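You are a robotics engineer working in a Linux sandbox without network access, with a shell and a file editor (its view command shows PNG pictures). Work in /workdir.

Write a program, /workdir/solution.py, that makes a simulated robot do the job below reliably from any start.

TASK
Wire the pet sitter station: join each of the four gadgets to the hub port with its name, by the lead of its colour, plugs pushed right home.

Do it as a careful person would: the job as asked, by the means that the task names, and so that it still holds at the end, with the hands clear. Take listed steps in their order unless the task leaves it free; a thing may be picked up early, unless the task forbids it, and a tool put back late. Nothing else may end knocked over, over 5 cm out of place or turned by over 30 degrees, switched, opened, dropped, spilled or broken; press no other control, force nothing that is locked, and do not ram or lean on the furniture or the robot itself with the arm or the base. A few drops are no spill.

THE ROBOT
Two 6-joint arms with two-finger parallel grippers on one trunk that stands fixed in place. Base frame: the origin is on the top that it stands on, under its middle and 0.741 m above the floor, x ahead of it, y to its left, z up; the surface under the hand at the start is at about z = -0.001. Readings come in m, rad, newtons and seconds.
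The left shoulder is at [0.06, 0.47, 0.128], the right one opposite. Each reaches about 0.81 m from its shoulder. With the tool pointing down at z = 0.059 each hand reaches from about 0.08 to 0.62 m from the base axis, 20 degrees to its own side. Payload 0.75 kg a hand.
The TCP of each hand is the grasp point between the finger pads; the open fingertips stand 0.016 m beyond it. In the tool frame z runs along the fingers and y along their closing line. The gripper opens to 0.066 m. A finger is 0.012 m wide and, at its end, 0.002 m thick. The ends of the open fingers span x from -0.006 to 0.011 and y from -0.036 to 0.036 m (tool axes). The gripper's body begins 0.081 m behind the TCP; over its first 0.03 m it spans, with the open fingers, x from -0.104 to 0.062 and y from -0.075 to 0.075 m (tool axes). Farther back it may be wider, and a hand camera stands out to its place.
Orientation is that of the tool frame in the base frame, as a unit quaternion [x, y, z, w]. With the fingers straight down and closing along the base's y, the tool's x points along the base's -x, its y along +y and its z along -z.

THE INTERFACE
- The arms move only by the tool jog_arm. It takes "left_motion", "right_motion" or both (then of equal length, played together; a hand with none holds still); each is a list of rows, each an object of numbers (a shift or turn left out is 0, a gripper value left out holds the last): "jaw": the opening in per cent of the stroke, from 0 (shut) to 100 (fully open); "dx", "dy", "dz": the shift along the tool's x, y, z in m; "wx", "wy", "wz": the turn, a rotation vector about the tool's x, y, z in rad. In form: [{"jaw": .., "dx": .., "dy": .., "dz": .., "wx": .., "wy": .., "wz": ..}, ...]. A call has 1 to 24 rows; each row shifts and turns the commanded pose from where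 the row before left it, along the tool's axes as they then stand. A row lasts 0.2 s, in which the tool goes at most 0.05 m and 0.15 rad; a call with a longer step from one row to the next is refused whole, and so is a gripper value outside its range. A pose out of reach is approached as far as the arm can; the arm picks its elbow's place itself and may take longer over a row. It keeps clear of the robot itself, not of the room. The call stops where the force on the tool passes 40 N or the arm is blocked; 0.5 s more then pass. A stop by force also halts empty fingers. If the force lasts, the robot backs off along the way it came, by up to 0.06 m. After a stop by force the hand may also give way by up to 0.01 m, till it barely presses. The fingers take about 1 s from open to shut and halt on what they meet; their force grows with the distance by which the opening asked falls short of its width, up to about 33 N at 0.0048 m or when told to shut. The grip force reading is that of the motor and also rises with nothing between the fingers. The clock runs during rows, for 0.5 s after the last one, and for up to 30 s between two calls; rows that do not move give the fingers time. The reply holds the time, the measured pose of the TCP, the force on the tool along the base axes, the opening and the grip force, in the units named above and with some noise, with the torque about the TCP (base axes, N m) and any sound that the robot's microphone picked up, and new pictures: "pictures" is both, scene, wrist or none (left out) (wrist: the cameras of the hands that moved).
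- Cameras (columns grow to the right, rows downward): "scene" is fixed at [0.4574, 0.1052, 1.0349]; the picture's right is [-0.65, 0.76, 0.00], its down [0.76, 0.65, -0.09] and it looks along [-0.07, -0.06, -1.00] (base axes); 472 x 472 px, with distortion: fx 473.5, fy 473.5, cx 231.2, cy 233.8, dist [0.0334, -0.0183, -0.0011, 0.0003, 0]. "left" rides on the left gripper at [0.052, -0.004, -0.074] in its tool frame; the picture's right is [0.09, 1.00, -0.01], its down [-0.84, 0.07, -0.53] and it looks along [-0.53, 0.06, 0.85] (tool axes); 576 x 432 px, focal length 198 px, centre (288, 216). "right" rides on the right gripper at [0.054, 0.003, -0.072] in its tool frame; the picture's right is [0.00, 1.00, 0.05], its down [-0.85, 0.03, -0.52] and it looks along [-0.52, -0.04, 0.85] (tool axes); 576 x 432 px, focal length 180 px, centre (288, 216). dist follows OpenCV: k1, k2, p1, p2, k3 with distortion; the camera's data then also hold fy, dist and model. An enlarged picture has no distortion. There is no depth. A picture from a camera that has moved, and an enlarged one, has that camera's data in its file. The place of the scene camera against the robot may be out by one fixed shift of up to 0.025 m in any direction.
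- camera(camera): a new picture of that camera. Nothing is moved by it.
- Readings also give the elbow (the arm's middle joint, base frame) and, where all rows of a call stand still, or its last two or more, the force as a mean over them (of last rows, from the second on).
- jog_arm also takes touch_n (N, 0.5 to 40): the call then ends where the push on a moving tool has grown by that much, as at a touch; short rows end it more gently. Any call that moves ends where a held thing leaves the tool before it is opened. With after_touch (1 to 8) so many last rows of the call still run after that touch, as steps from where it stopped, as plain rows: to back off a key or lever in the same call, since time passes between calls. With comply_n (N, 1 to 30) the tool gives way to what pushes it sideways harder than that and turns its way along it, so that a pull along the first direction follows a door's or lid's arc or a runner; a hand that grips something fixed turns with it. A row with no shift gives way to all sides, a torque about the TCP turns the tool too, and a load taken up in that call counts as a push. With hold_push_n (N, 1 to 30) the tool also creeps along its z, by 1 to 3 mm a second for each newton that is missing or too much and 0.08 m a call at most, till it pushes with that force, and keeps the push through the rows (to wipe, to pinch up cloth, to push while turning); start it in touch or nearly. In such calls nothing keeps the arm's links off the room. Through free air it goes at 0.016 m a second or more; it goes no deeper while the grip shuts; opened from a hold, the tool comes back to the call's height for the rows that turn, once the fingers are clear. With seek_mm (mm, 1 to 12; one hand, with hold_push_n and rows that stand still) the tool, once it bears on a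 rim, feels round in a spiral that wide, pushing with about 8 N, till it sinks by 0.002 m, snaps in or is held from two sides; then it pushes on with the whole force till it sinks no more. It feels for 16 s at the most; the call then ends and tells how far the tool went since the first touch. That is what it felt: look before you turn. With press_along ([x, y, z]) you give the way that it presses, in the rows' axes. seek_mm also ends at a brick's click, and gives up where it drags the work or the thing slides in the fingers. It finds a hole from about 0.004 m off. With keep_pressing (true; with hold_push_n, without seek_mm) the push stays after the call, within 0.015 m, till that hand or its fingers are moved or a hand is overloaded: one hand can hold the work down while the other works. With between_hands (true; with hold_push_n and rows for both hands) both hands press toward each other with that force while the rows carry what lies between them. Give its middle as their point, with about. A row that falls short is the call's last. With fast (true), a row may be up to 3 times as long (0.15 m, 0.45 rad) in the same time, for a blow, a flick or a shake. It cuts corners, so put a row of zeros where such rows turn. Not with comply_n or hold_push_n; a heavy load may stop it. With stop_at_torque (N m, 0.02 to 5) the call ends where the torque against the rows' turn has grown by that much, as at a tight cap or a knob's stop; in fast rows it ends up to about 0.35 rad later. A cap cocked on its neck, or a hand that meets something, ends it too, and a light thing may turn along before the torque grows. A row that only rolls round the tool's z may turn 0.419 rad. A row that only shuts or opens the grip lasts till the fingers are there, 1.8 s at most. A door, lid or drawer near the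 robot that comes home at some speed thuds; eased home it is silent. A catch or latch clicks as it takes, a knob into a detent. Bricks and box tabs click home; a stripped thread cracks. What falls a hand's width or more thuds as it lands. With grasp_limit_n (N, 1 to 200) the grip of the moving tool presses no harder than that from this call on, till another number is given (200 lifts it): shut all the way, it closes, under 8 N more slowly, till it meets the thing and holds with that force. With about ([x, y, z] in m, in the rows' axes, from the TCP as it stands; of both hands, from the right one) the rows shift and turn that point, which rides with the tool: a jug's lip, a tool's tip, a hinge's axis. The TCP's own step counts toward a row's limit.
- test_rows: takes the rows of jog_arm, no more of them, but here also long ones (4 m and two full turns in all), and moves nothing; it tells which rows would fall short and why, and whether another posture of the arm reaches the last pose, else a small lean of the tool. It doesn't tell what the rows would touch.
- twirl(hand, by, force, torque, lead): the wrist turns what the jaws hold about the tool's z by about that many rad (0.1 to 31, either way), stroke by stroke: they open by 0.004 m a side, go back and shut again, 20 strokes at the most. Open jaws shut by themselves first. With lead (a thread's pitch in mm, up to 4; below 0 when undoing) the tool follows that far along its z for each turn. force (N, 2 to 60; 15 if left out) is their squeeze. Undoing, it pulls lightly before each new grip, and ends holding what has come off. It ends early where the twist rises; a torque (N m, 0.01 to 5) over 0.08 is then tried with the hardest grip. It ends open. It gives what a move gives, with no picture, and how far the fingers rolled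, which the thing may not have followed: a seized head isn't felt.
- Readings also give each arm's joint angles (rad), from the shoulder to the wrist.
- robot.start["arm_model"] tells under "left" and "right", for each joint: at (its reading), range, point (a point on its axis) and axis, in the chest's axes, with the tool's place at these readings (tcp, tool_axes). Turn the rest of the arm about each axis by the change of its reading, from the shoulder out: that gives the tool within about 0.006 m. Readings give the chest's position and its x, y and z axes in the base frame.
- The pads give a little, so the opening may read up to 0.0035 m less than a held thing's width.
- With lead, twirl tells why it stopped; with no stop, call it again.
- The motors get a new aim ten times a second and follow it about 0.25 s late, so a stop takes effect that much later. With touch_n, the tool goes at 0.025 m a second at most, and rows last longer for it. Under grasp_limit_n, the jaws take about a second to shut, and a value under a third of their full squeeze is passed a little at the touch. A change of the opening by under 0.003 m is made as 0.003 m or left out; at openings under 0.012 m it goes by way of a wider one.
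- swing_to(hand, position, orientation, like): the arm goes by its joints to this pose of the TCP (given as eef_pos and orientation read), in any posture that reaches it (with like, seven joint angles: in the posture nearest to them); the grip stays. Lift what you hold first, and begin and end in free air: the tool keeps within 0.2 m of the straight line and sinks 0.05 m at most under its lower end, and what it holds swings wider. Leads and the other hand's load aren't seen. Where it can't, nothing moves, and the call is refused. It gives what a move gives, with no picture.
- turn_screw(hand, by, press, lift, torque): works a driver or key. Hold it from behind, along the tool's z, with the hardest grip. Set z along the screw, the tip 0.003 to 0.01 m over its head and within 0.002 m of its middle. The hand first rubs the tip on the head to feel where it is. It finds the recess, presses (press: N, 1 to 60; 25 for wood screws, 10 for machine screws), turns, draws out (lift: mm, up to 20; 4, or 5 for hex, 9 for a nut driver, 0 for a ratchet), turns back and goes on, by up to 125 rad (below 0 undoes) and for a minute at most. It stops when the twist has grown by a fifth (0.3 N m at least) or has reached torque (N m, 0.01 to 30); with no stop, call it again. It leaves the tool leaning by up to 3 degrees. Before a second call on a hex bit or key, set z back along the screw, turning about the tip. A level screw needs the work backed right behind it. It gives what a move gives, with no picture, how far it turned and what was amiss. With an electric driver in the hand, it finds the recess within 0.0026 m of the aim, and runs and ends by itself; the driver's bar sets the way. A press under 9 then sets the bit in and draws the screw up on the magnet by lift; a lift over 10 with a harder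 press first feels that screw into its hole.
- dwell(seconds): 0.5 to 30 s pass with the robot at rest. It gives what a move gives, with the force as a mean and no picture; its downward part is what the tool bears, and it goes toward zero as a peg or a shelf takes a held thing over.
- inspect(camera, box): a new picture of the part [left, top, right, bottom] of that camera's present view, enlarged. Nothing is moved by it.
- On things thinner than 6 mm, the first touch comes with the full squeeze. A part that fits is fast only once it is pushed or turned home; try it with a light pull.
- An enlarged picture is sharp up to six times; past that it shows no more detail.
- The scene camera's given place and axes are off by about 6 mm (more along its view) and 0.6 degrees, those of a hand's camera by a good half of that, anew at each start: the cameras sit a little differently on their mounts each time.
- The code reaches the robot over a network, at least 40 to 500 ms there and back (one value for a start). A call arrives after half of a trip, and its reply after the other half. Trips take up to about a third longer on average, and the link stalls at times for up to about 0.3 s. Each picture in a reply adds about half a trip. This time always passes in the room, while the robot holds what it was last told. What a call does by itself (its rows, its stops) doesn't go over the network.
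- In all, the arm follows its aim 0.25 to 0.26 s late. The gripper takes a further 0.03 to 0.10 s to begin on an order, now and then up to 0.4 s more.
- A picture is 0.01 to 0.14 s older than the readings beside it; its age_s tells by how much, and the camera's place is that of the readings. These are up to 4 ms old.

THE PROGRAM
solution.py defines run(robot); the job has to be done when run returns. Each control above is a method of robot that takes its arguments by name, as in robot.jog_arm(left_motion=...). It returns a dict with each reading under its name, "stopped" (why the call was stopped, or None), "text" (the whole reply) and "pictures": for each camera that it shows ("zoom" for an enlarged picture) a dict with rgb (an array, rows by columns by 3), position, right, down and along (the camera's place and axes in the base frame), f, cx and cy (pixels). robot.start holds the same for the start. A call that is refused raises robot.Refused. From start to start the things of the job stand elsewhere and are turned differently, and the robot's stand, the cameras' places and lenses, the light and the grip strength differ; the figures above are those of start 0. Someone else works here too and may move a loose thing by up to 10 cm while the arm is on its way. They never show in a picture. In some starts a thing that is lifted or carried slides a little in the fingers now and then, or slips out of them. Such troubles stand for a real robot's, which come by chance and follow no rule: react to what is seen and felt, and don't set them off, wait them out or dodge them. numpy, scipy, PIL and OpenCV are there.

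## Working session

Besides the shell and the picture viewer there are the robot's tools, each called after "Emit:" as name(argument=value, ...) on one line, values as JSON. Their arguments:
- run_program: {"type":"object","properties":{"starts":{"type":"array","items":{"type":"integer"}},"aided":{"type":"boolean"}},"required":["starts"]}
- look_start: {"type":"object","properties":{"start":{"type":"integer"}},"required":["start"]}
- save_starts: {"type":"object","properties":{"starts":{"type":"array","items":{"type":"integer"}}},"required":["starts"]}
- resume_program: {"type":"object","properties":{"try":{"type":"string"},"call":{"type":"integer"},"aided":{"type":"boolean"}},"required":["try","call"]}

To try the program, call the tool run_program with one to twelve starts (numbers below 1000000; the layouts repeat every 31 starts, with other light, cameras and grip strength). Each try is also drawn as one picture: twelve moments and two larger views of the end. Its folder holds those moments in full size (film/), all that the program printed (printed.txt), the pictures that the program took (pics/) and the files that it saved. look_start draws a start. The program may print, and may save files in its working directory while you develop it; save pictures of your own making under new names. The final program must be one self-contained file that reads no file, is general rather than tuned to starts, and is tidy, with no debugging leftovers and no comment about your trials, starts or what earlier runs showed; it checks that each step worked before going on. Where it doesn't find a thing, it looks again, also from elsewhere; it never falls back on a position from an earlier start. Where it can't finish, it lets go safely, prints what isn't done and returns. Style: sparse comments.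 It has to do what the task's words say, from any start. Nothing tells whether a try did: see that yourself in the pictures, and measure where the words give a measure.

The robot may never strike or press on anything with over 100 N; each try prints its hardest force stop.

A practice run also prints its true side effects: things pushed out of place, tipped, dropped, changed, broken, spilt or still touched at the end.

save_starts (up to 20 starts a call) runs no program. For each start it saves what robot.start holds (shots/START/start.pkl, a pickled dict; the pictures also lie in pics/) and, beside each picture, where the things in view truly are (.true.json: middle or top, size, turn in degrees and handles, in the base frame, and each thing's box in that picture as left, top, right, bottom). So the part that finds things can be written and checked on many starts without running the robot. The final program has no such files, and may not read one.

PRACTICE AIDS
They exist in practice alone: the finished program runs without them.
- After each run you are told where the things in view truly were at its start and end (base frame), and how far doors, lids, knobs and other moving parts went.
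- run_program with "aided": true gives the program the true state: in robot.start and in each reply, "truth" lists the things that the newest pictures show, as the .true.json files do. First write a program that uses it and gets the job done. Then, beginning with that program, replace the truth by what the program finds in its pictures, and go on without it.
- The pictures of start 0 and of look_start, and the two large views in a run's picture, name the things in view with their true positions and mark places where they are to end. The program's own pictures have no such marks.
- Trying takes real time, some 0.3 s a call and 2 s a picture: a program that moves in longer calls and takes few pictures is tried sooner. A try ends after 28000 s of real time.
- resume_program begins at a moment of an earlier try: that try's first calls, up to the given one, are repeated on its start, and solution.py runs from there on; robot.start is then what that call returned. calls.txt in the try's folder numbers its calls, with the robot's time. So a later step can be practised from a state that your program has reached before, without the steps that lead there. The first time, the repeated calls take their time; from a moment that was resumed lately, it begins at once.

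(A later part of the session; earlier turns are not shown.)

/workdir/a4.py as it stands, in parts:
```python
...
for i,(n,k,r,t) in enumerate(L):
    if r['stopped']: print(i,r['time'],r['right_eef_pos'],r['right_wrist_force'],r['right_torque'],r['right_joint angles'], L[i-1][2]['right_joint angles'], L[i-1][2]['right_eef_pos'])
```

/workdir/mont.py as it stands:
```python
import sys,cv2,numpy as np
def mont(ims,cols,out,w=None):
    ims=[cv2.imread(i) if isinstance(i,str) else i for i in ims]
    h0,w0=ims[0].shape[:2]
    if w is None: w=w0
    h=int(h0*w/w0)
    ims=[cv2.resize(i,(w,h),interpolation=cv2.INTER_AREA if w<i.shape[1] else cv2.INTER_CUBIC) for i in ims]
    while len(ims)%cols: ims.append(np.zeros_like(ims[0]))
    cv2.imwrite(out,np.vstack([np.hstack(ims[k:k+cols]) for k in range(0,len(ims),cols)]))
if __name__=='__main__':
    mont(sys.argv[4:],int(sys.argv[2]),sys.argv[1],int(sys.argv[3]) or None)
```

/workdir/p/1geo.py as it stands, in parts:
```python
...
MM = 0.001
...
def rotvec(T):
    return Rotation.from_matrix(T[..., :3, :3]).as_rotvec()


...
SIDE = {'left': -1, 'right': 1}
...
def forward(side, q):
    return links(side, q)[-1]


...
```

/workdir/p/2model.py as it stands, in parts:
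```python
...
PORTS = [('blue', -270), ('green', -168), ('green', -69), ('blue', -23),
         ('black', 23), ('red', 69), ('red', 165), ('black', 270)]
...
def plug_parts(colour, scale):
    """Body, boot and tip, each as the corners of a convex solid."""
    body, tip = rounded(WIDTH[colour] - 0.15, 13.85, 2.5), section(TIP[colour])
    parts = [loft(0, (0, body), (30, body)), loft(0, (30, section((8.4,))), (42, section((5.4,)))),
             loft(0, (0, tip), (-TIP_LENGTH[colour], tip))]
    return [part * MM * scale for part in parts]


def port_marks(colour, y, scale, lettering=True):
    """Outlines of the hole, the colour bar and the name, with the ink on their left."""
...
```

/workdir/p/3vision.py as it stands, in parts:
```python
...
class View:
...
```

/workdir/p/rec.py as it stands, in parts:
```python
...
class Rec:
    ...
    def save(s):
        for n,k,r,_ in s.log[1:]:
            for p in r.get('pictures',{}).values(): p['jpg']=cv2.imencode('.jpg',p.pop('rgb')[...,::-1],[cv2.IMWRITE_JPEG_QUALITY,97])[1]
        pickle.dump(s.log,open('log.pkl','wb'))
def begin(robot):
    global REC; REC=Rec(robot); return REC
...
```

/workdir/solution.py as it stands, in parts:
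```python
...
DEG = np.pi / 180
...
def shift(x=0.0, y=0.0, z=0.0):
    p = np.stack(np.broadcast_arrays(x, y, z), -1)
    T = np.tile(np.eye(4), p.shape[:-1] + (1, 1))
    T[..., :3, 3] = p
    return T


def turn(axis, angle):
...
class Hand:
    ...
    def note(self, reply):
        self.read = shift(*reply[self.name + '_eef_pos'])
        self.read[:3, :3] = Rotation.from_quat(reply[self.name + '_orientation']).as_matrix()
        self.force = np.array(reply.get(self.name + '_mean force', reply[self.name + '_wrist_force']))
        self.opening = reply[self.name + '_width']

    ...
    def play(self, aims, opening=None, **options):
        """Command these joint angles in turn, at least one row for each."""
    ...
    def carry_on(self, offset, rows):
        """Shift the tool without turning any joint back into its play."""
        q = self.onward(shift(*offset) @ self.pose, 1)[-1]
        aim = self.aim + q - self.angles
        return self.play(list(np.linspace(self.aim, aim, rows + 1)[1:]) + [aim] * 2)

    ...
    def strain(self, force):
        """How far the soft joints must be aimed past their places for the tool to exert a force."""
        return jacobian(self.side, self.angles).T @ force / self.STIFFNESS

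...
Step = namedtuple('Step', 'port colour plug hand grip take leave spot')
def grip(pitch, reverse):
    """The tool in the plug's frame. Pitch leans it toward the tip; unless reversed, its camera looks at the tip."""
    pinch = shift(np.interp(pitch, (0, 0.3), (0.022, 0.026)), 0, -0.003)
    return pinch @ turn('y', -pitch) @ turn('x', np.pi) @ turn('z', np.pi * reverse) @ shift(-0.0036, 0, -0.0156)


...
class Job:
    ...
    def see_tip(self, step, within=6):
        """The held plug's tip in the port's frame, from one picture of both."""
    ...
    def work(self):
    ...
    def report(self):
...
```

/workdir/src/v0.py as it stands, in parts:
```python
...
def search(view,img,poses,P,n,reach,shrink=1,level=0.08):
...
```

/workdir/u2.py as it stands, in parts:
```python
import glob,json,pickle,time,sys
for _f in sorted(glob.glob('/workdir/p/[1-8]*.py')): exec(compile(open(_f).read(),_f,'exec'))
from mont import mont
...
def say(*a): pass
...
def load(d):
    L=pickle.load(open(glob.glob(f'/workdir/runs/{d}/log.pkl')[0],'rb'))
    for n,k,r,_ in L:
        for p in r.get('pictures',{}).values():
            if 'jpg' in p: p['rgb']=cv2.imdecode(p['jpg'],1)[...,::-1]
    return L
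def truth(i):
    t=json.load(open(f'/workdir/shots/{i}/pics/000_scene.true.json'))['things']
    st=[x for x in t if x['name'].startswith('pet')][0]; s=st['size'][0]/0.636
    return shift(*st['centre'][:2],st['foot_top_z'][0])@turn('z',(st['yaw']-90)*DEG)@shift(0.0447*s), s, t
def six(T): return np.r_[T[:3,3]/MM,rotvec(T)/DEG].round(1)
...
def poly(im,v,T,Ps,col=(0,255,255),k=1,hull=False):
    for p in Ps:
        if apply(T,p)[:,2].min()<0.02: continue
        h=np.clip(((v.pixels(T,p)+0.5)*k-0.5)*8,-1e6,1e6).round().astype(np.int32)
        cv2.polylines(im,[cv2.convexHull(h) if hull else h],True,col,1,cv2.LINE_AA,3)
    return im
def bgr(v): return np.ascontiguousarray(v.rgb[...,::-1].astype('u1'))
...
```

View /workdir/v/m.png

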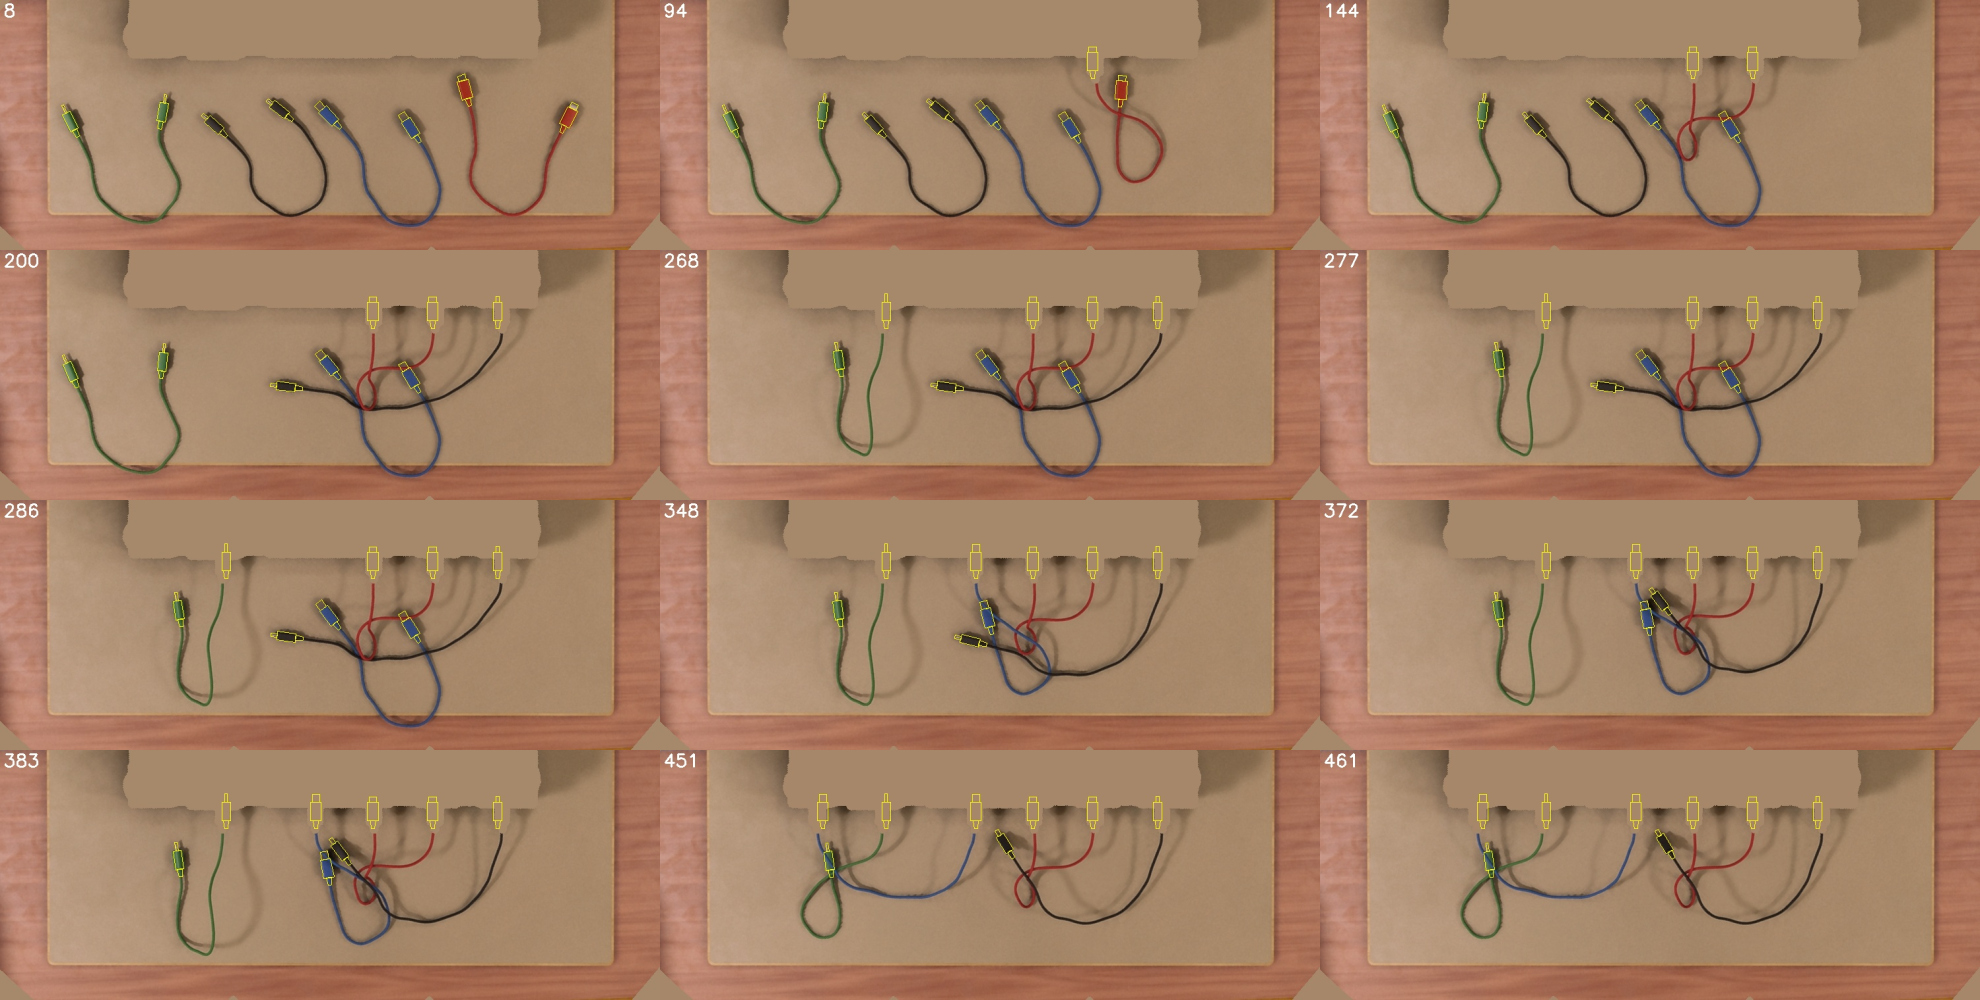

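```bash
cd /workdir && ./lg 016_start4 | grep -v " line " | sed -E 's/([0-9]+:-?[0-9.]+),-?[0-9.]+,-?[0-9.]+/\1/2g' | cut -c1-150; ./lg -a 016_start16 | awk '$1>=50 && $1<=68 || $1>=125 && $1<=139 || $1>=186 && $1<=198 || $1>=360 && $1<=370' | grep -E "#push|held down" | cut -c1-100;  python3 - <<'E'
from u2 import *
ims=[cv2.imread(f) for f in sorted(glob.glob('runs/016_start4/survey*.jpg'))]
mont(ims[:12],3,'v/m.png',660)
E
```

```text
## 016_start4
11 bearings right [-2.8 -0.3 5.4] [2.6 0.6 0]
16 bearings left [-0.9 -1.4 3.3] [-1 -2 -1.4]
18 == t40 black7 (57,-69,48) L-16/0/5
31 grip in 0/31 width -1.2 [-0.1 -1.3 1]
63 push 0:-2.4,0.5,0.2 4:-3.2 7:-5.0 10:-7.0 13:-9.9* True
75 == t0 green1 (29,-352,23) R-24/-10/0
89 grip in 0/31 width -0.8 [-0.2 -0.3 2.1]
123 push 0:-1.7,-0.6,0.1 4:-4.3 7:-7.2 10:-8.5 13:-9.1 16:-9.2 19:-12.7* True
135 == t0 green2 (134,-250,41) R-4/-20/0
138 face 0.00 [0 0 0 0 0 0]
148 grip in 0/31 width -0.2 [0.9 0.9 2.4]
192 !! right arm stopped: stopped in row 1 (right hand): the arm was blocked; the commanded pose is now the measured one
196 laid [0.9 -1.7 -12.5 0.9 0.7 -0.1] [-0.6 -1.6 7.1] 11.9
207 == t0 red6 (95,401,-8) L-4/20/0
210 face 0.00 [0 0 0 0 0 -0]
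221 grip in 0/34 width -0.5 [0.8 -0.2 5.6]
261 push 0:-0.8,0.6,0.0 4:-1.4 7:-1.9 10:-3.0 13:-4.2 16:-8.1* True
273 == t0 blue3 (100,102,57) L-4/0/0
283 grip in 0/33 width -1.2 [-0.7 0.1 0.3]
313 push 0:-1.5,-0.1,-0.2 4:-2.4 7:-5.3 10:-7.1 13:-11.7* True
325 == t0 blue0 (76,41,9) R0/20/0
342 grip in -32/33 width -15.9 [-15.5 11.8 14.5]
345 !! no clean grip on the blue plug
352 == t0 green2 (46,-65,0) R-12/0/0
365 grip in 0/31 width -1.2 [0.8 -1.1 -0.5]
404 push 0:-2.3,-0.1,0.0 4:-3.8 7:-7.0 10:-8.3 13:-9.1 16:-9.7 19:-12.8* True
417 == t0 black4 (121,-65,79) L-20/0/0
420 face 0.49 [0 0 0 0 0 0]
432 grip in -10/25 width -1.2 [-5.5 2.9 0.8]
466 push 0:-1.3,0.6,-0.6 4:-2.1 7:-4.1 10:-3.9 13:-4.6 16:-5.9 19:-10.7* True
479 == t0 blue0 (76,46,8) L12/0/0 >(110,-33,-20)
494 grip in 38/20 width -1.2 [4.8 3.2 -0.6]
496 laid [0.6 -13.3 1.3 1.4 -1.1 -0.9] [-0.9 8.3 11.1] 14.7
508 == t0 red5 (9,187,23) L-12/10/-1
522 grip in 26/26 width -0.5 [2.8 -0.2 1.8]
555 push 0:-0.1,1.5,-8.7 4:-0.3 False
573 push 0:0.1,0.9,-11.3 4:2.1 False
593 push 0:0.3,0.9,-9.2 4:-0.2 False
625 push 0:0.2,-0.8,-2.4 4:-0.3 7:-0.4 10:-0.3 13:-0.4 False
647 push 0:-1.4,0.3,0.4 4:-1.4 7:-2.4 10:-2.8 13:-2.8 16:-8.2* True
658 == t0 blue0 (45,6,5) R-8/10/0
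661 face 0.46 [0 0 0 0 0 0]
662 plug 0.59 [0.4 1.7 2.8 0.6 1.1 1.1]
664 plug 0.55 [-0.5 -0.5 0.8 0.1 0.9 -0.1]
674 grip in 38/26 width -9.6 [6.2 -4.7 0.1]
677 !! no clean grip on the blue plug
683 == t0 blue0 (37,4,6) R-20/20/0
686 face 0.52 [0 0 0 0 0 -0]
687 plug 0.59 [-2 0.4 -4.2 -0.2 -0.2 2.2]
689 plug 0.62 [-0.7 -0.4 0 -0.1 0 0.5]
699 grip in 0/33 width -12.4 [-4.6 4.1 9]
702 !! no clean grip on the blue plug
709 == t0 blue0 (27,21,6) R-8/10/0
712 face 0.53 [0 0 0 0 0 -0]
713 plug 0.59 [0.2 2.5 3.6 2.5 0.3 -0.4]
723 grip in 16/26 width -5.0 [9.5 -3.3 2.8]
724 SOUND pop
726 !! the blue plug does not show in the fingers
729 laid [2 -13.9 -9.3 3 0.8 0.4] [10.9 13.1 10.2] 5.9
740 == t0 blue0 (58,-105,19) R-28/0/0
743 face 0.46 [0 0 0 0 0 -0]
744 plug 0.33 [9.1 18.6 -15 1.2 -0.3 3.4]
744 !! the blue plug is not where it was
57 #push 4 [-4 -0.1 0.2 0.4 3.4 -0.1] [2.2 -1.4 -0.5] 23 None
59 #push 7 [-6.6 -0.2 0.4 0.4 4 0.2] [5.2 -3.4 0.2] 30 None
61 #push 10 [-6.7 -0.2 0.3 0.5 4.1 0.3] [10 0.5 -1.1] 39 None
63 #push 13 [-6.6 -0.2 0.3 0.4 3.9 0.2] [11.6 0.8 -1.4] 48 None
65 #push 16 [-6.7 -0.2 0.3 0.4 3.9 0.2] [16.3 2.9 0.2] 62 None
67 #push 19 [-6.8 -0.2 0.2 0.5 3.7 0.1] [17.8 -0.1 -0.1] 73 None
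125 #push 7 [-2.9 0 -0.4 -0.3 1.9 -0.4] [5.6 0.1 1] 12 None
127 #push 10 [-4.2 0.1 -0.2 1.8 2.9 -0.9] [9.1 1.7 -1.4] 17 None
129 #push 13 [-5 0.2 -0.3 2.2 1.6 -0.8] [12.6 0.4 -0.4] 23 None
131 #push 16 [-4.9 0.2 -0.3 2.3 1.3 -0.6] [14.7 0 -0.7] 27 None
133 #push 19 [-5 0.2 -0.3 2.4 1.3 -0.5] [17.3 -0.9 -1.2] 33 None
135 #push 22 [-8 -0.1 0.3 2.1 1 0.2] [18.5 -0.3 0.5] 35 None
137 #push 25 [-8.2 0 0 2.4 -0.7 -0.1] [23 -0.5 1.2] 42 None
139 #push 28 [-12 -0.4 -0.4 0.7 -2.4 1.1] [20.4 -1.3 2.4] 38 snap
189 #push 4 [-1.8 -0.5 0.2 0.3 1 1.2] [3.4 1.9 -0.8] 27 None
191 #push 7 [-2.2 -0.5 0.3 0.3 0.7 1] [5.7 -1.9 -0.4] 39 None
193 #push 10 [-2.5 -0.5 0.4 0.8 0.6 1] [8.8 -2 -1.8] 50 None
195 #push 13 [-7.3 -0.7 0.2 0.5 -1.6 0.9] [12.6 0.4 0] 55 None
197 #push 16 [-8.6 -0.5 0.2 0.8 -2.1 0.5] [13.2 -1.9 4.4] 66 None
361 #push 13 [-4.2 -0.1 0 -0.2 2.8 0.4] [11.8 1.6 -2.5] 35 None
363 #push 16 [-6 -0.1 0.3 -0.1 3.3 0.7] [14.1 1.4 1.4] 40 None
365 #push 19 [-6.1 -0.1 0.2 -0.1 3.3 0.7] [17.7 1.3 0.2] 49 None
367 #push 22 [-6.9 -0.1 0.3 -0.1 3.5 0.8] [20.7 0.4 3] 56 None
369 #push 25 [-7 -0.1 0.3 -0.2 3.5 0.8] [24.7 0.7 0.7] 65 None
```

View /workdir/v/m.png

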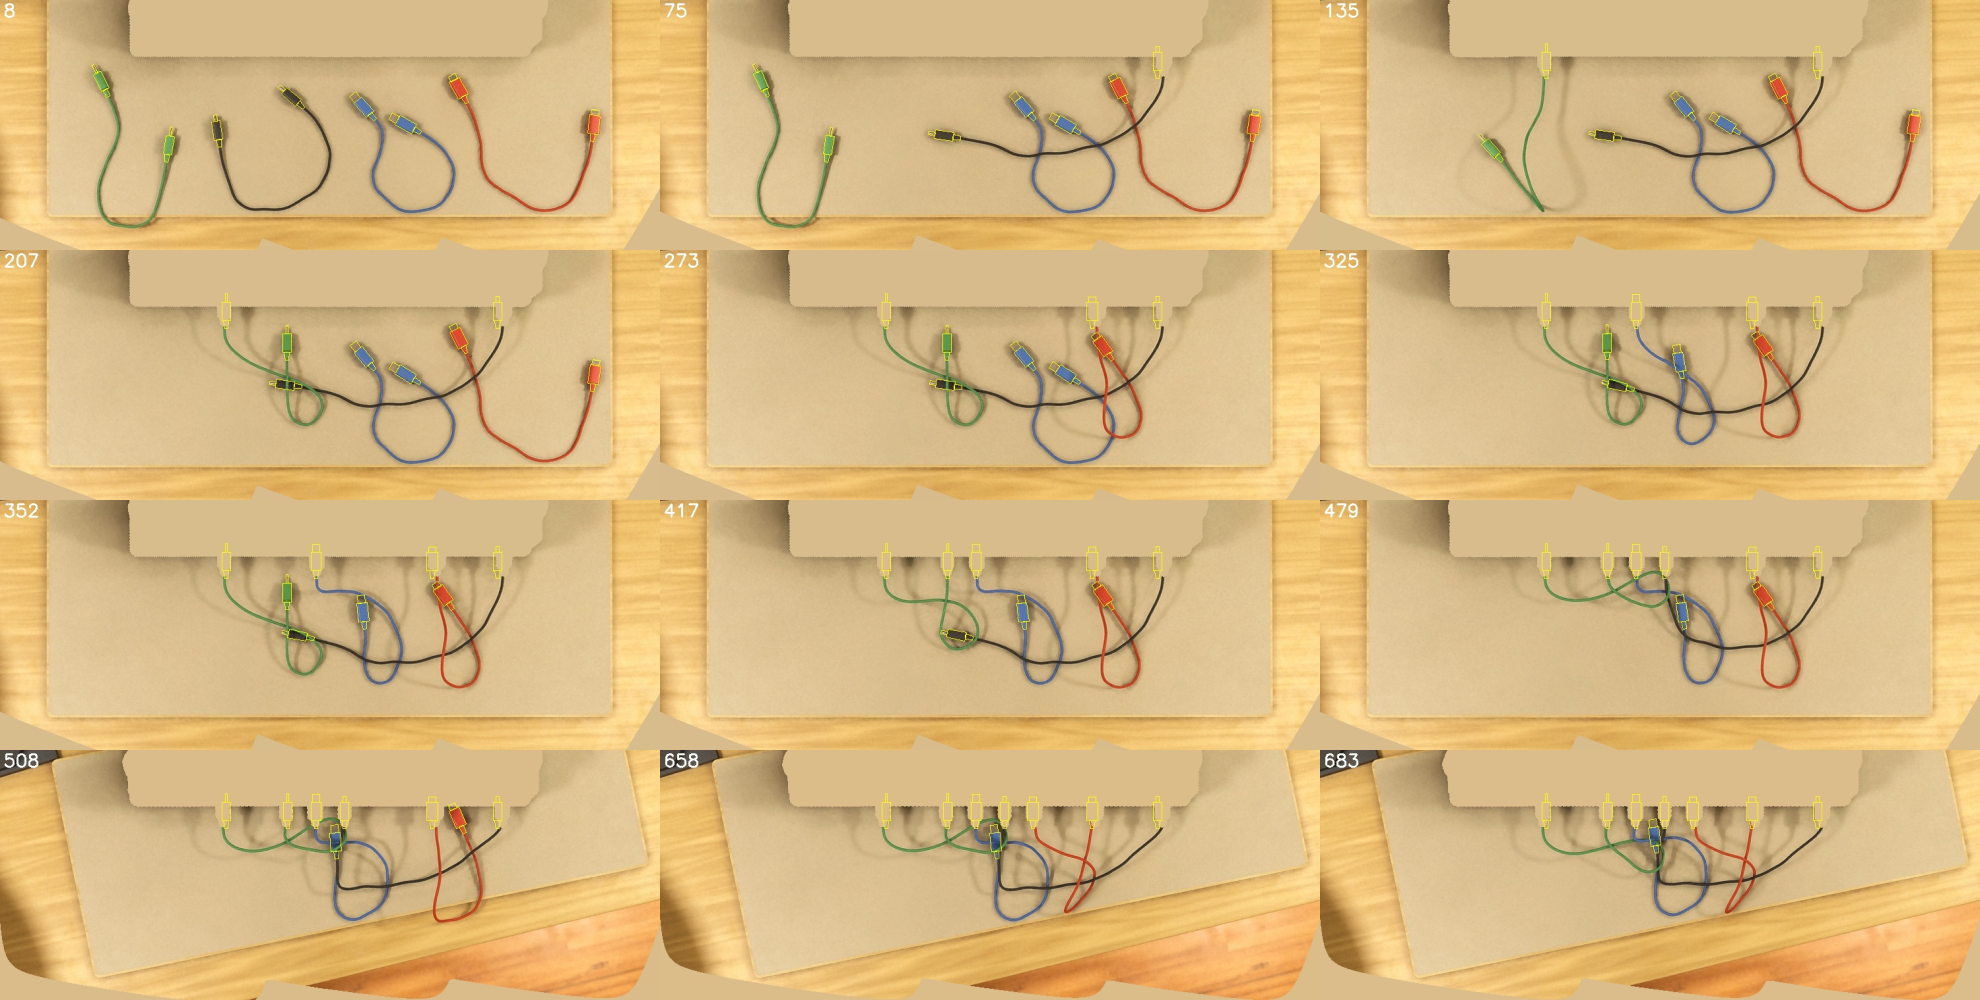

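```bash
cd /workdir && cat > show.py <<'E'
from u2 import *
ims=[]
for a in sys.argv[1:]:
    if 'start' in a: L=load(a); s=truth(int(a.split('start')[1])%31)[1]; continue
    i=int(a)
    while not L[i][2].get('pictures'): i+=1
    for name,c in L[i][2]['pictures'].items():
        v=View(c); im=bgr(v); s=c.get('s',s)
        if 'TS' in c: poly(im,v,c['TS'],sum([port_marks(a,b,s) for a,b in PORTS],[]))
        if 'TP' in c: poly(im,v,c['TP'],plug_parts(c['col'],s),(255,255,0),hull=True)
        cv2.putText(im,str(i),(5,25),0,0.9,(255,255,255),2); ims.append(cv2.copyMakeBorder(im,0,max(0,im.shape[1]*3//4-im.shape[0]),0,max(0,im.shape[0]*4//3-im.shape[1]),0))
mont(ims,min(4,len(ims)),'v/m.png',440)
E
python3 show.py 016_start25 272 378 360 455 016_start16 401 436 016_start4 664 420; ls -la --time-style=full-iso runs/016_start*/printed.txt; sed -n '94,144p' runs/016_start25/calls.txt | cut -c1-40 | tr '\n' ';'
```

```text
-rw-r--r-- 1 agent agent 1031 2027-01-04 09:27:48.720792979 +0000 runs/016_start16/printed.txt
-rw-r--r-- 1 agent agent  405 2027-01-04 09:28:41.888795521 +0000 runs/016_start25/printed.txt
-rw-r--r-- 1 agent agent  434 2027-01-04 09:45:37.844844090 +0000 runs/016_start4/printed.txt
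94 176.5 s inspect;95 183.7 s jog_arm;96 186.8 s jog_arm;97 187.1 s camera;98 187.6 s inspect;99 190.0 s jog_arm;100 190.4 s inspect;101 191.6 s jog_arm;102 194.3 s jog_arm;103 196.3 s jog_arm;104 198.0 s jog_arm;105 202.8 s jog_arm;106 203.2 s inspect;107 209.0 s jog_arm;108 213.9 s jog_arm;109 215.3 s jog_arm;110 216.7 s jog_arm;111 218.2 s jog_arm;112 219.6 s jog_arm;113 221.0 s jog_arm;114 222.4 s jog_arm;115 223.9 s jog_arm;116 225.4 s jog_arm;117 225.7 s inspect;118 228.1 s jog_arm;119 228.4 s inspect;120 231.3 s jog_arm;121 233.9 s jog_arm;122 234.2 s inspect;123 236.4 s jog_arm;124 236.8 s inspect;125 238.8 s jog_arm;126 239.4 s inspect;127 241.4 s jog_arm;128 241.8 s inspect;129 243.7 s jog_arm;130 244.1 s inspect;131 246.2 s jog_arm;132 246.5 s inspect;133 248.5 s jog_arm;134 250.0 s jog_arm;135 252.4 s jog_arm;136 258.1 s jog_arm;137 259.2 s swing_to;138 261.1 s jog_arm;139 266.7 s jog_arm;140 268.2 s jog_arm;141 269.2 s swing_to;142 269.6 s inspect;143 270.0 s inspect;144 270.5 s inspect;
```

View /workdir/v/m.png

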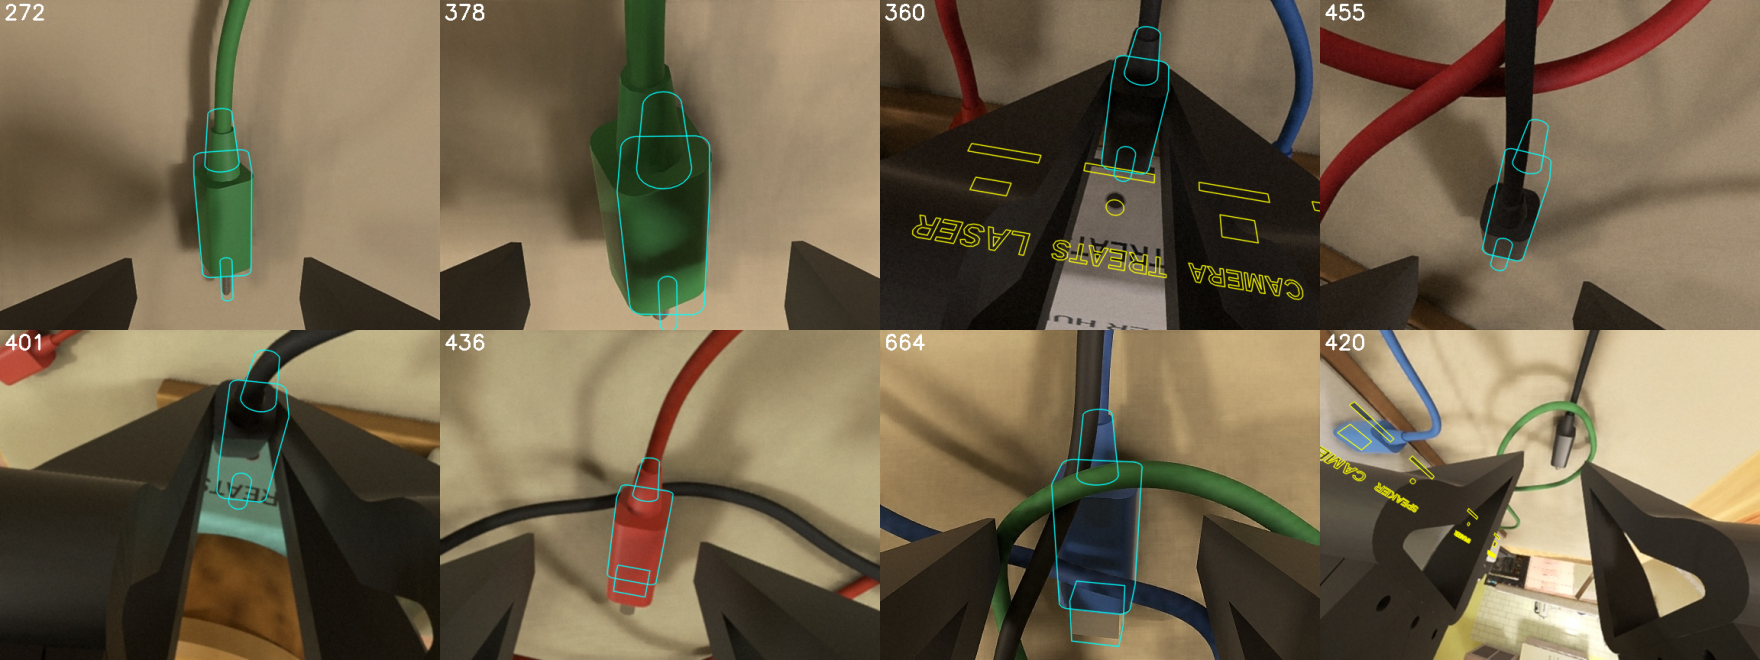

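```bash
cd /workdir && python3 - <<'E'
from u2 import *
rows=[]
for d in sorted(glob.glob('runs/016_*')+glob.glob('runs/01[01]_*')):
    L=load(d[5:]); prev=L[0][2]
    for i,(n,k,r,h) in enumerate(L):
        if n!='jog_arm': continue
        nm='left' if 'left_motion' in k else 'right'; sd=SIDE[nm]; q=np.delete(prev[nm+'_joint angles'],2); q2=np.delete(r[nm+'_joint angles'],2); aim=h[nm]['aim']; prev=r
        if abs(q-q2).max()>0.08: continue
        D=inv(forward(sd,q))@forward(sd,aim)
        rows.append((norm(D[:3,3])/MM,norm(rotvec(D)),(aim-q).round(3),(r['stopped'] or '')[:17],len(k[nm+'_motion']),d[5:],i,norm((forward(sd,q)-forward(sd,q2))[:3,3])/MM))
for r in sorted(rows,key=lambda r:-r[0])[:22]: print('%.0f %.2f'%r[:2],*r[2:7],'%.0f'%r[7])
E
```

```text
99 0.17 [ 0.148 -0.023 -0.005  0.061  0.026 -0.008] stopped in row 3  5 016_start16 302 1
93 0.19 [ 0.154 -0.01   0.029  0.063  0.049 -0.006] stopped in row 1  5 016_start4 192 1
92 0.18 [ 0.124  0.001 -0.015  0.141  0.053 -0.017] stopped in row 3  3 010_start4 136 8
88 0.15 [ 0.136 -0.025  0.016  0.081  0.015 -0.004] stopped in row 3  5 011_start25 262 2
88 0.15 [ 0.14  -0.022 -0.003  0.06   0.024 -0.003] stopped in row 4  5 016_start16 198 1
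87 0.15 [ 0.142 -0.028  0.009  0.076  0.029 -0.002] stopped in row 4  5 016_start16 68 1
87 0.14 [ 0.14  -0.023  0.001  0.075  0.02   0.012] stopped in row 4  5 011_start10 266 3
85 0.15 [ 0.14  -0.003  0.01   0.079  0.02  -0.003] stopped in row 3  5 011_start16 129 2
84 0.14 [ 0.125 -0.025  0.005  0.053  0.025 -0.006]  5 016_start16 300 3
81 0.16 [ 0.137 -0.012  0.014  0.054  0.043 -0.001]  5 016_start4 403 5
81 0.14 [ 0.125 -0.023  0.015  0.077  0.013 -0.004]  5 011_start25 260 1
81 0.14 [ 0.128 -0.021 -0.008  0.061  0.032 -0.   ]  5 016_start25 335 5
81 0.13 [ 0.129 -0.026  0.     0.07   0.015  0.012]  5 011_start10 264 1
80 0.13 [ 0.126 -0.005  0.005  0.072  0.021 -0.001] stopped in row 5  5 011_start4 129 0
79 0.16 [ 0.13  -0.016  0.019  0.055  0.041 -0.006]  5 016_start4 190 0
78 0.13 [ 0.127 -0.004  0.009  0.072  0.019 -0.003]  5 011_start16 127 0
76 0.16 [ 0.119 -0.03   0.09   0.055  0.    -0.01 ]  5 011_start10 129 5
76 0.12 [ 0.12  -0.029  0.004  0.066  0.01   0.009]  5 011_start10 262 3
75 0.13 [ 0.116 -0.024  0.021  0.071  0.011 -0.006]  5 011_start25 258 1
75 0.14 [ 0.11  -0.01   0.002  0.091  0.027 -0.013]  3 010_start4 134 5
74 0.13 [ 0.12  -0.029  0.009  0.066  0.024 -0.002]  5 016_start16 66 1
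74 0.12 [ 0.117 -0.002  0.009  0.067  0.027 -0.001]  5 011_start4 127 0
```

```bash
cd /workdir && cat > rs.py <<'E'
# rs.py RUN CALL [experiment.py]: solution.py that resumes with the logged state
from u2 import *
import base64,re,zlib
run,call=sys.argv[1],int(sys.argv[2]); L=load(run)
class F: start=L[0][2]
job=Job(F); L=L[:call+1]; pics=[p for n,k,r,_ in L for p in r.get('pictures',{}).values()]
st=dict(scene=[p['state'] for p in pics if 'state' in p][-1],hands=L[-1][3],start={k:v for k,v in L[0][2].items() if k!='truth'},TP=([p['TP'] for p in pics if 'TP' in p] or [None])[-1],last=[r for n,k,r,_ in L if 'left_eef_pos' in r and 'right_eef_pos' in r][-1])
st['start']['pictures']={n:dict(p,rgb=p['rgb']*0) for n,p in st['start']['pictures'].items()}; st['last']={k:v for k,v in st['last'].items() if k not in('pictures','truth')}
l=[l for l in open(f'runs/{run}/log.txt') if ' == ' in l and int(l.split()[0])<=call]
st['step']=re.search(r'([a-z]+)(\d) \((\S+)\) ([LR])(r?)(-?\d+)/(-?\d+)/(-?\d+)',l[-1]).groups() if l else None; print(st['step'])
src=''.join(open(f).read() for f in sorted(glob.glob('p/[1-8]*.py'))+['p/rec.py'])
src+='''
import base64,zlib
def resumed(robot):
    st=pickle.loads(zlib.decompress(base64.b64decode(%r)))
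    robot=begin(robot); robot.start=st['start']; robot.log[0]=('start',{},st['start'],None); job=Job(robot); robot.hands=job.hands
    job.filled|=st['scene'].pop('filled'); job.scene.__dict__.update(st['scene'],calibrated=True); job.lost=[]
    for h in job.hands: h.note(st['last']); d=st['hands'][h.name]; d.pop('opening'); h.__dict__.update(d)
    step=None
    if st['step']:
        c,i,p,n,r,pi,ta,le=st['step']; p=eval(p); h=job.hands['LR'.index(n)]
        step=Step(int(i),c,shift(p[0]*MM,p[1]*MM,0.007)@turn('z',p[2]*DEG),h,grip(np.array(int(pi)*DEG),bool(r)),int(ta)*DEG,int(le)*DEG,None)
        job.seen=None if st['TP'] is None else h.mount@st['TP']
    return robot,job,step
def run(robot):
    robot,job,step=resumed(robot)
    try: experiment(robot,job,step)
    finally: robot.save()
def experiment(robot,job,step): job.work(); job.report()
'''%base64.b64encode(zlib.compress(pickle.dumps(st)))
if sys.argv[3:]: src+=open(sys.argv[3]).read()
open('solution.py','w').write(src)
E
cat > x3.py <<'E'
def experiment(robot,job,step):
    job.held=job.seen; a=step.hand; axes=job.scene.station[:3,:3]; tip=job.see_tip(step); free=a.force; say('start',six(job.tip),free,six(step.grip@job.held))
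    a.carry_on(-(tip[0]+0.004)*axes[:,0],4); base=a.aim-a.angles; job.see_tip(step); say('in',six(job.tip),base*1000)
    def go(F,rows=3,**k):
        aim=a.angles+a.SAG-a.strain(axes@np.array(F,float)); r=a.play([(aim+a.aim)/2]*(rows>1)+[aim]*max(rows-1,1),**k); job.see_tip(step)
        say(F,six(job.tip),a.force@axes,'%d'%(norm(forward(a.side,aim)[:3,3]-a.read[:3,3])/MM),r.get('heard'))
    for F in [(7,0,0),(10,0,0),(10,0,-4),(10,0,-8),(10,0,-12),(10,3,-4),(10,-3,-4),(10,0,5),(10,0,-8),(14,0,-4),(14,0,-10),(14,3,0),(14,-3,-8),(17,0,-4)]: go(F)
    for F in (20,23,26):
        try: go((F,0,-4),1)
        except Setback as e: say(e)
        try: go((17,0,-4),1)
        except Setback as e: say('back',e); go((17,0,-4))
E
./lg -a 016_start16 | awk '$1>=46 && $1<=56' | cut -c1-100; python3 rs.py 016_start16 53 x3.py
```

```text
46 #runup [1.7 0.4 0.4] [7 -39 7 2 -5 6] [1 0 1 1 0 1]
47 #runup [-0.8 -0.6 -1.1] [4 -41 7 10 -7 2] [1 0 1 1 0 1]
48 #face 1.00 [-0.5 0 0.6 0.1 0 0]
48 line 0.83 [0.5 -0.9 -1.6 0.1 2.6 0.2] [-2.4 0.2 0.1 1.3 -2.3 0.2] 0.5272
49 #runup [0 1 -0.2] [4 -41 8 6 -4 3] [1 0 1 1 0 1]
50 #runup [-0.2 -0.6 -1.4] [4 -41 4 6 -1 4] [1 0 1 1 0 1]
51 #runup [0.1 0.2 0.7] [4 -36 0 6 5 4] [1 0 1 1 0 1]
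52 #runup [0.5 -0.4 -0.3] [6 -40 7 6 -4 3] [1 0 1 1 0 1]
53 #face 1.00 [0 0 -0.1 0 0.1 -0]
53 line 0.82 [2.9 -0.3 0.1 -0.1 3.7 0.2] [-2.9 0.2 -0.2 1.4 -1.1 0.4] 0.5300
55 #face 0.99 [0 0.2 -0.2 0 0.1 -0]
('green', '2', '115,-227,-60', 'R', '', '-8', '0', '0')
```

Emit:
resume_program(try="016_start16", call=53, aided=true)

```text
start 16: the program ran to its end; ended at 142 s after 43 calls; force stops 0; side effects: sitter speaker lead b is still touched; picture: runs/017_start16/film.png
truly, at the start (base frame, m): green lead middle [0.347, -0.325, 0.006]; green plug middle [0.224, -0.318, 0.01], turned 21.0 degrees; green plug middle [0.331, -0.197, 0.01], turned 23.0 degrees; black lead middle [0.431, -0.075, 0.006]; black plug middle [0.307, -0.082, 0.01], turned 67.0 degrees; black plug middle [0.356, 0.01, 0.01], turned 81.0 degrees; blue lead middle [0.455, 0.145, 0.006]; blue plug middle [0.334, 0.08, 0.01], turned 77.0 degrees; blue plug middle [0.38, 0.227, 0.01], turned 117.0 degrees; red lead middle [0.451, 0.36, 0.006]; red plug middle [0.337, 0.26, 0.01], turned 112.0 degrees; red plug middle [0.363, 0.447, 0.01], turned 103.0 degrees; pet sitter station middle [0.191, 0.057, 0.061], turned 84.0 degrees; wiring board middle [0.311, 0.045, -0.002], turned 84.0 degrees
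truly, at the end (base frame, m): green lead middle [0.325, -0.136, 0.012]; green plug middle [0.234, -0.295, 0.01], turned 124.0 degrees; green plug middle [0.249, -0.017, 0.039], turned 83.0 degrees; black lead middle [0.431, -0.075, 0.006]; black plug middle [0.307, -0.082, 0.01], turned 67.0 degrees; black plug middle [0.356, 0.01, 0.01], turned 79.0 degrees; blue lead middle [0.455, 0.145, 0.006]; blue plug middle [0.333, 0.08, 0.01], turned 77.0 degrees; blue plug middle [0.379, 0.227, 0.01], turned 117.0 degrees; red lead middle [0.45, 0.359, 0.006]; red plug middle [0.337, 0.26, 0.01], turned 109.0 degrees; red plug middle [0.362, 0.447, 0.01], turned 101.0 degrees; pet sitter station middle [0.191, 0.057, 0.061], turned 84.0 degrees; wiring board middle [0.31, 0.045, -0.002], turned 84.0 degrees
```

```bash
cd /workdir; ./lg $(ls runs | tail -1)
```

```text
## 017_start16
1 start [2.8 -0.3 0.2 0.3 4.2 0.3] [2.8 4.5 -0.6] [-3 0.3 -0.2 1.8 -0.6 0.4]
3 in [-1.5 -0.7 0.2 0.4 4.2 0.1] [8.7 -39.9 6.4 8 -2.9 -0.2]
5 (7, 0, 0) [-4.6 -0.2 0.1 0.5 4 0] [6.1 2.1 2.9] 21 None
7 (10, 0, 0) [-4.6 -0.2 0.2 0.4 4 -0.1] [9.9 0.6 3.2] 35 None
9 (10, 0, -4) [-5.9 -0.2 0.4 0.1 4.3 -0] [9.9 -0.3 1.9] 35 None
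11 (10, 0, -8) [-5.9 -0.2 0.3 0 4.2 0.1] [11.3 1.3 0.5] 39 None
13 (10, 0, -12) [-6 -0.2 0.3 0.1 4.2 0.1] [9.2 -2.1 -5.7] 42 None
15 (10, 3, -4) [-5.9 -0.2 0.3 0.1 4 0] [9.3 2.5 2.1] 33 None
17 (10, -3, -4) [-5.9 -0.2 0.3 0.1 3.9 -0] [10.3 -3.1 -1.2] 40 None
19 (10, 0, 5) [-5.9 -0.2 0.2 0.1 3.9 0] [8.6 -0.5 6.8] 34 None
21 (10, 0, -8) [-5.9 -0.2 0.4 0.2 4.2 0.1] [10 -1.5 -0.1] 39 None
23 (14, 0, -4) [-5.9 -0.2 0.3 0.1 4 0.1] [14.4 0.2 -0.6] 50 None
25 (14, 0, -10) [-5.8 -0.2 0.4 0.2 4.1 0.1] [15.1 1.7 -2.6] 53 None
27 (14, 3, 0) [-5.8 -0.2 0.4 0.2 4 0.1] [13.8 3.5 5.3] 46 None
29 (14, -3, -8) [-5.9 -0.2 0.4 0.3 4 0.1] [15.3 -2.7 0.1] 56 None
31 (17, 0, -4) [-5.9 -0.2 0.4 0.3 4 0.1] [16.9 -1.1 -0.2] 61 None
33 (20, 0, -4) [-5.8 -0.2 0.4 0.3 3.9 0.1] [20.7 0.8 1.9] 72 None
35 (17, 0, -4) [-5.8 -0.2 0.4 0.3 3.9 0.1] [16.7 0.9 2.7] 61 None
37 (23, 0, -4) [-5.9 -0.2 0.4 0.2 4 0.1] [25.9 5 3] 82 None
39 (17, 0, -4) [-6 -0.2 0.4 0.2 4.1 0.1] [-6.1 -1.2 1] 61 None
41 (26, 0, -4) [-6 -0.2 0.2 0 3.8 0] [3.8 -0.6 0.3] 92 None
43 (17, 0, -4) [-5.3 0 0.2 -0.3 3.4 -0.6] [-9.1 -7.3 2.7] 62 None
```

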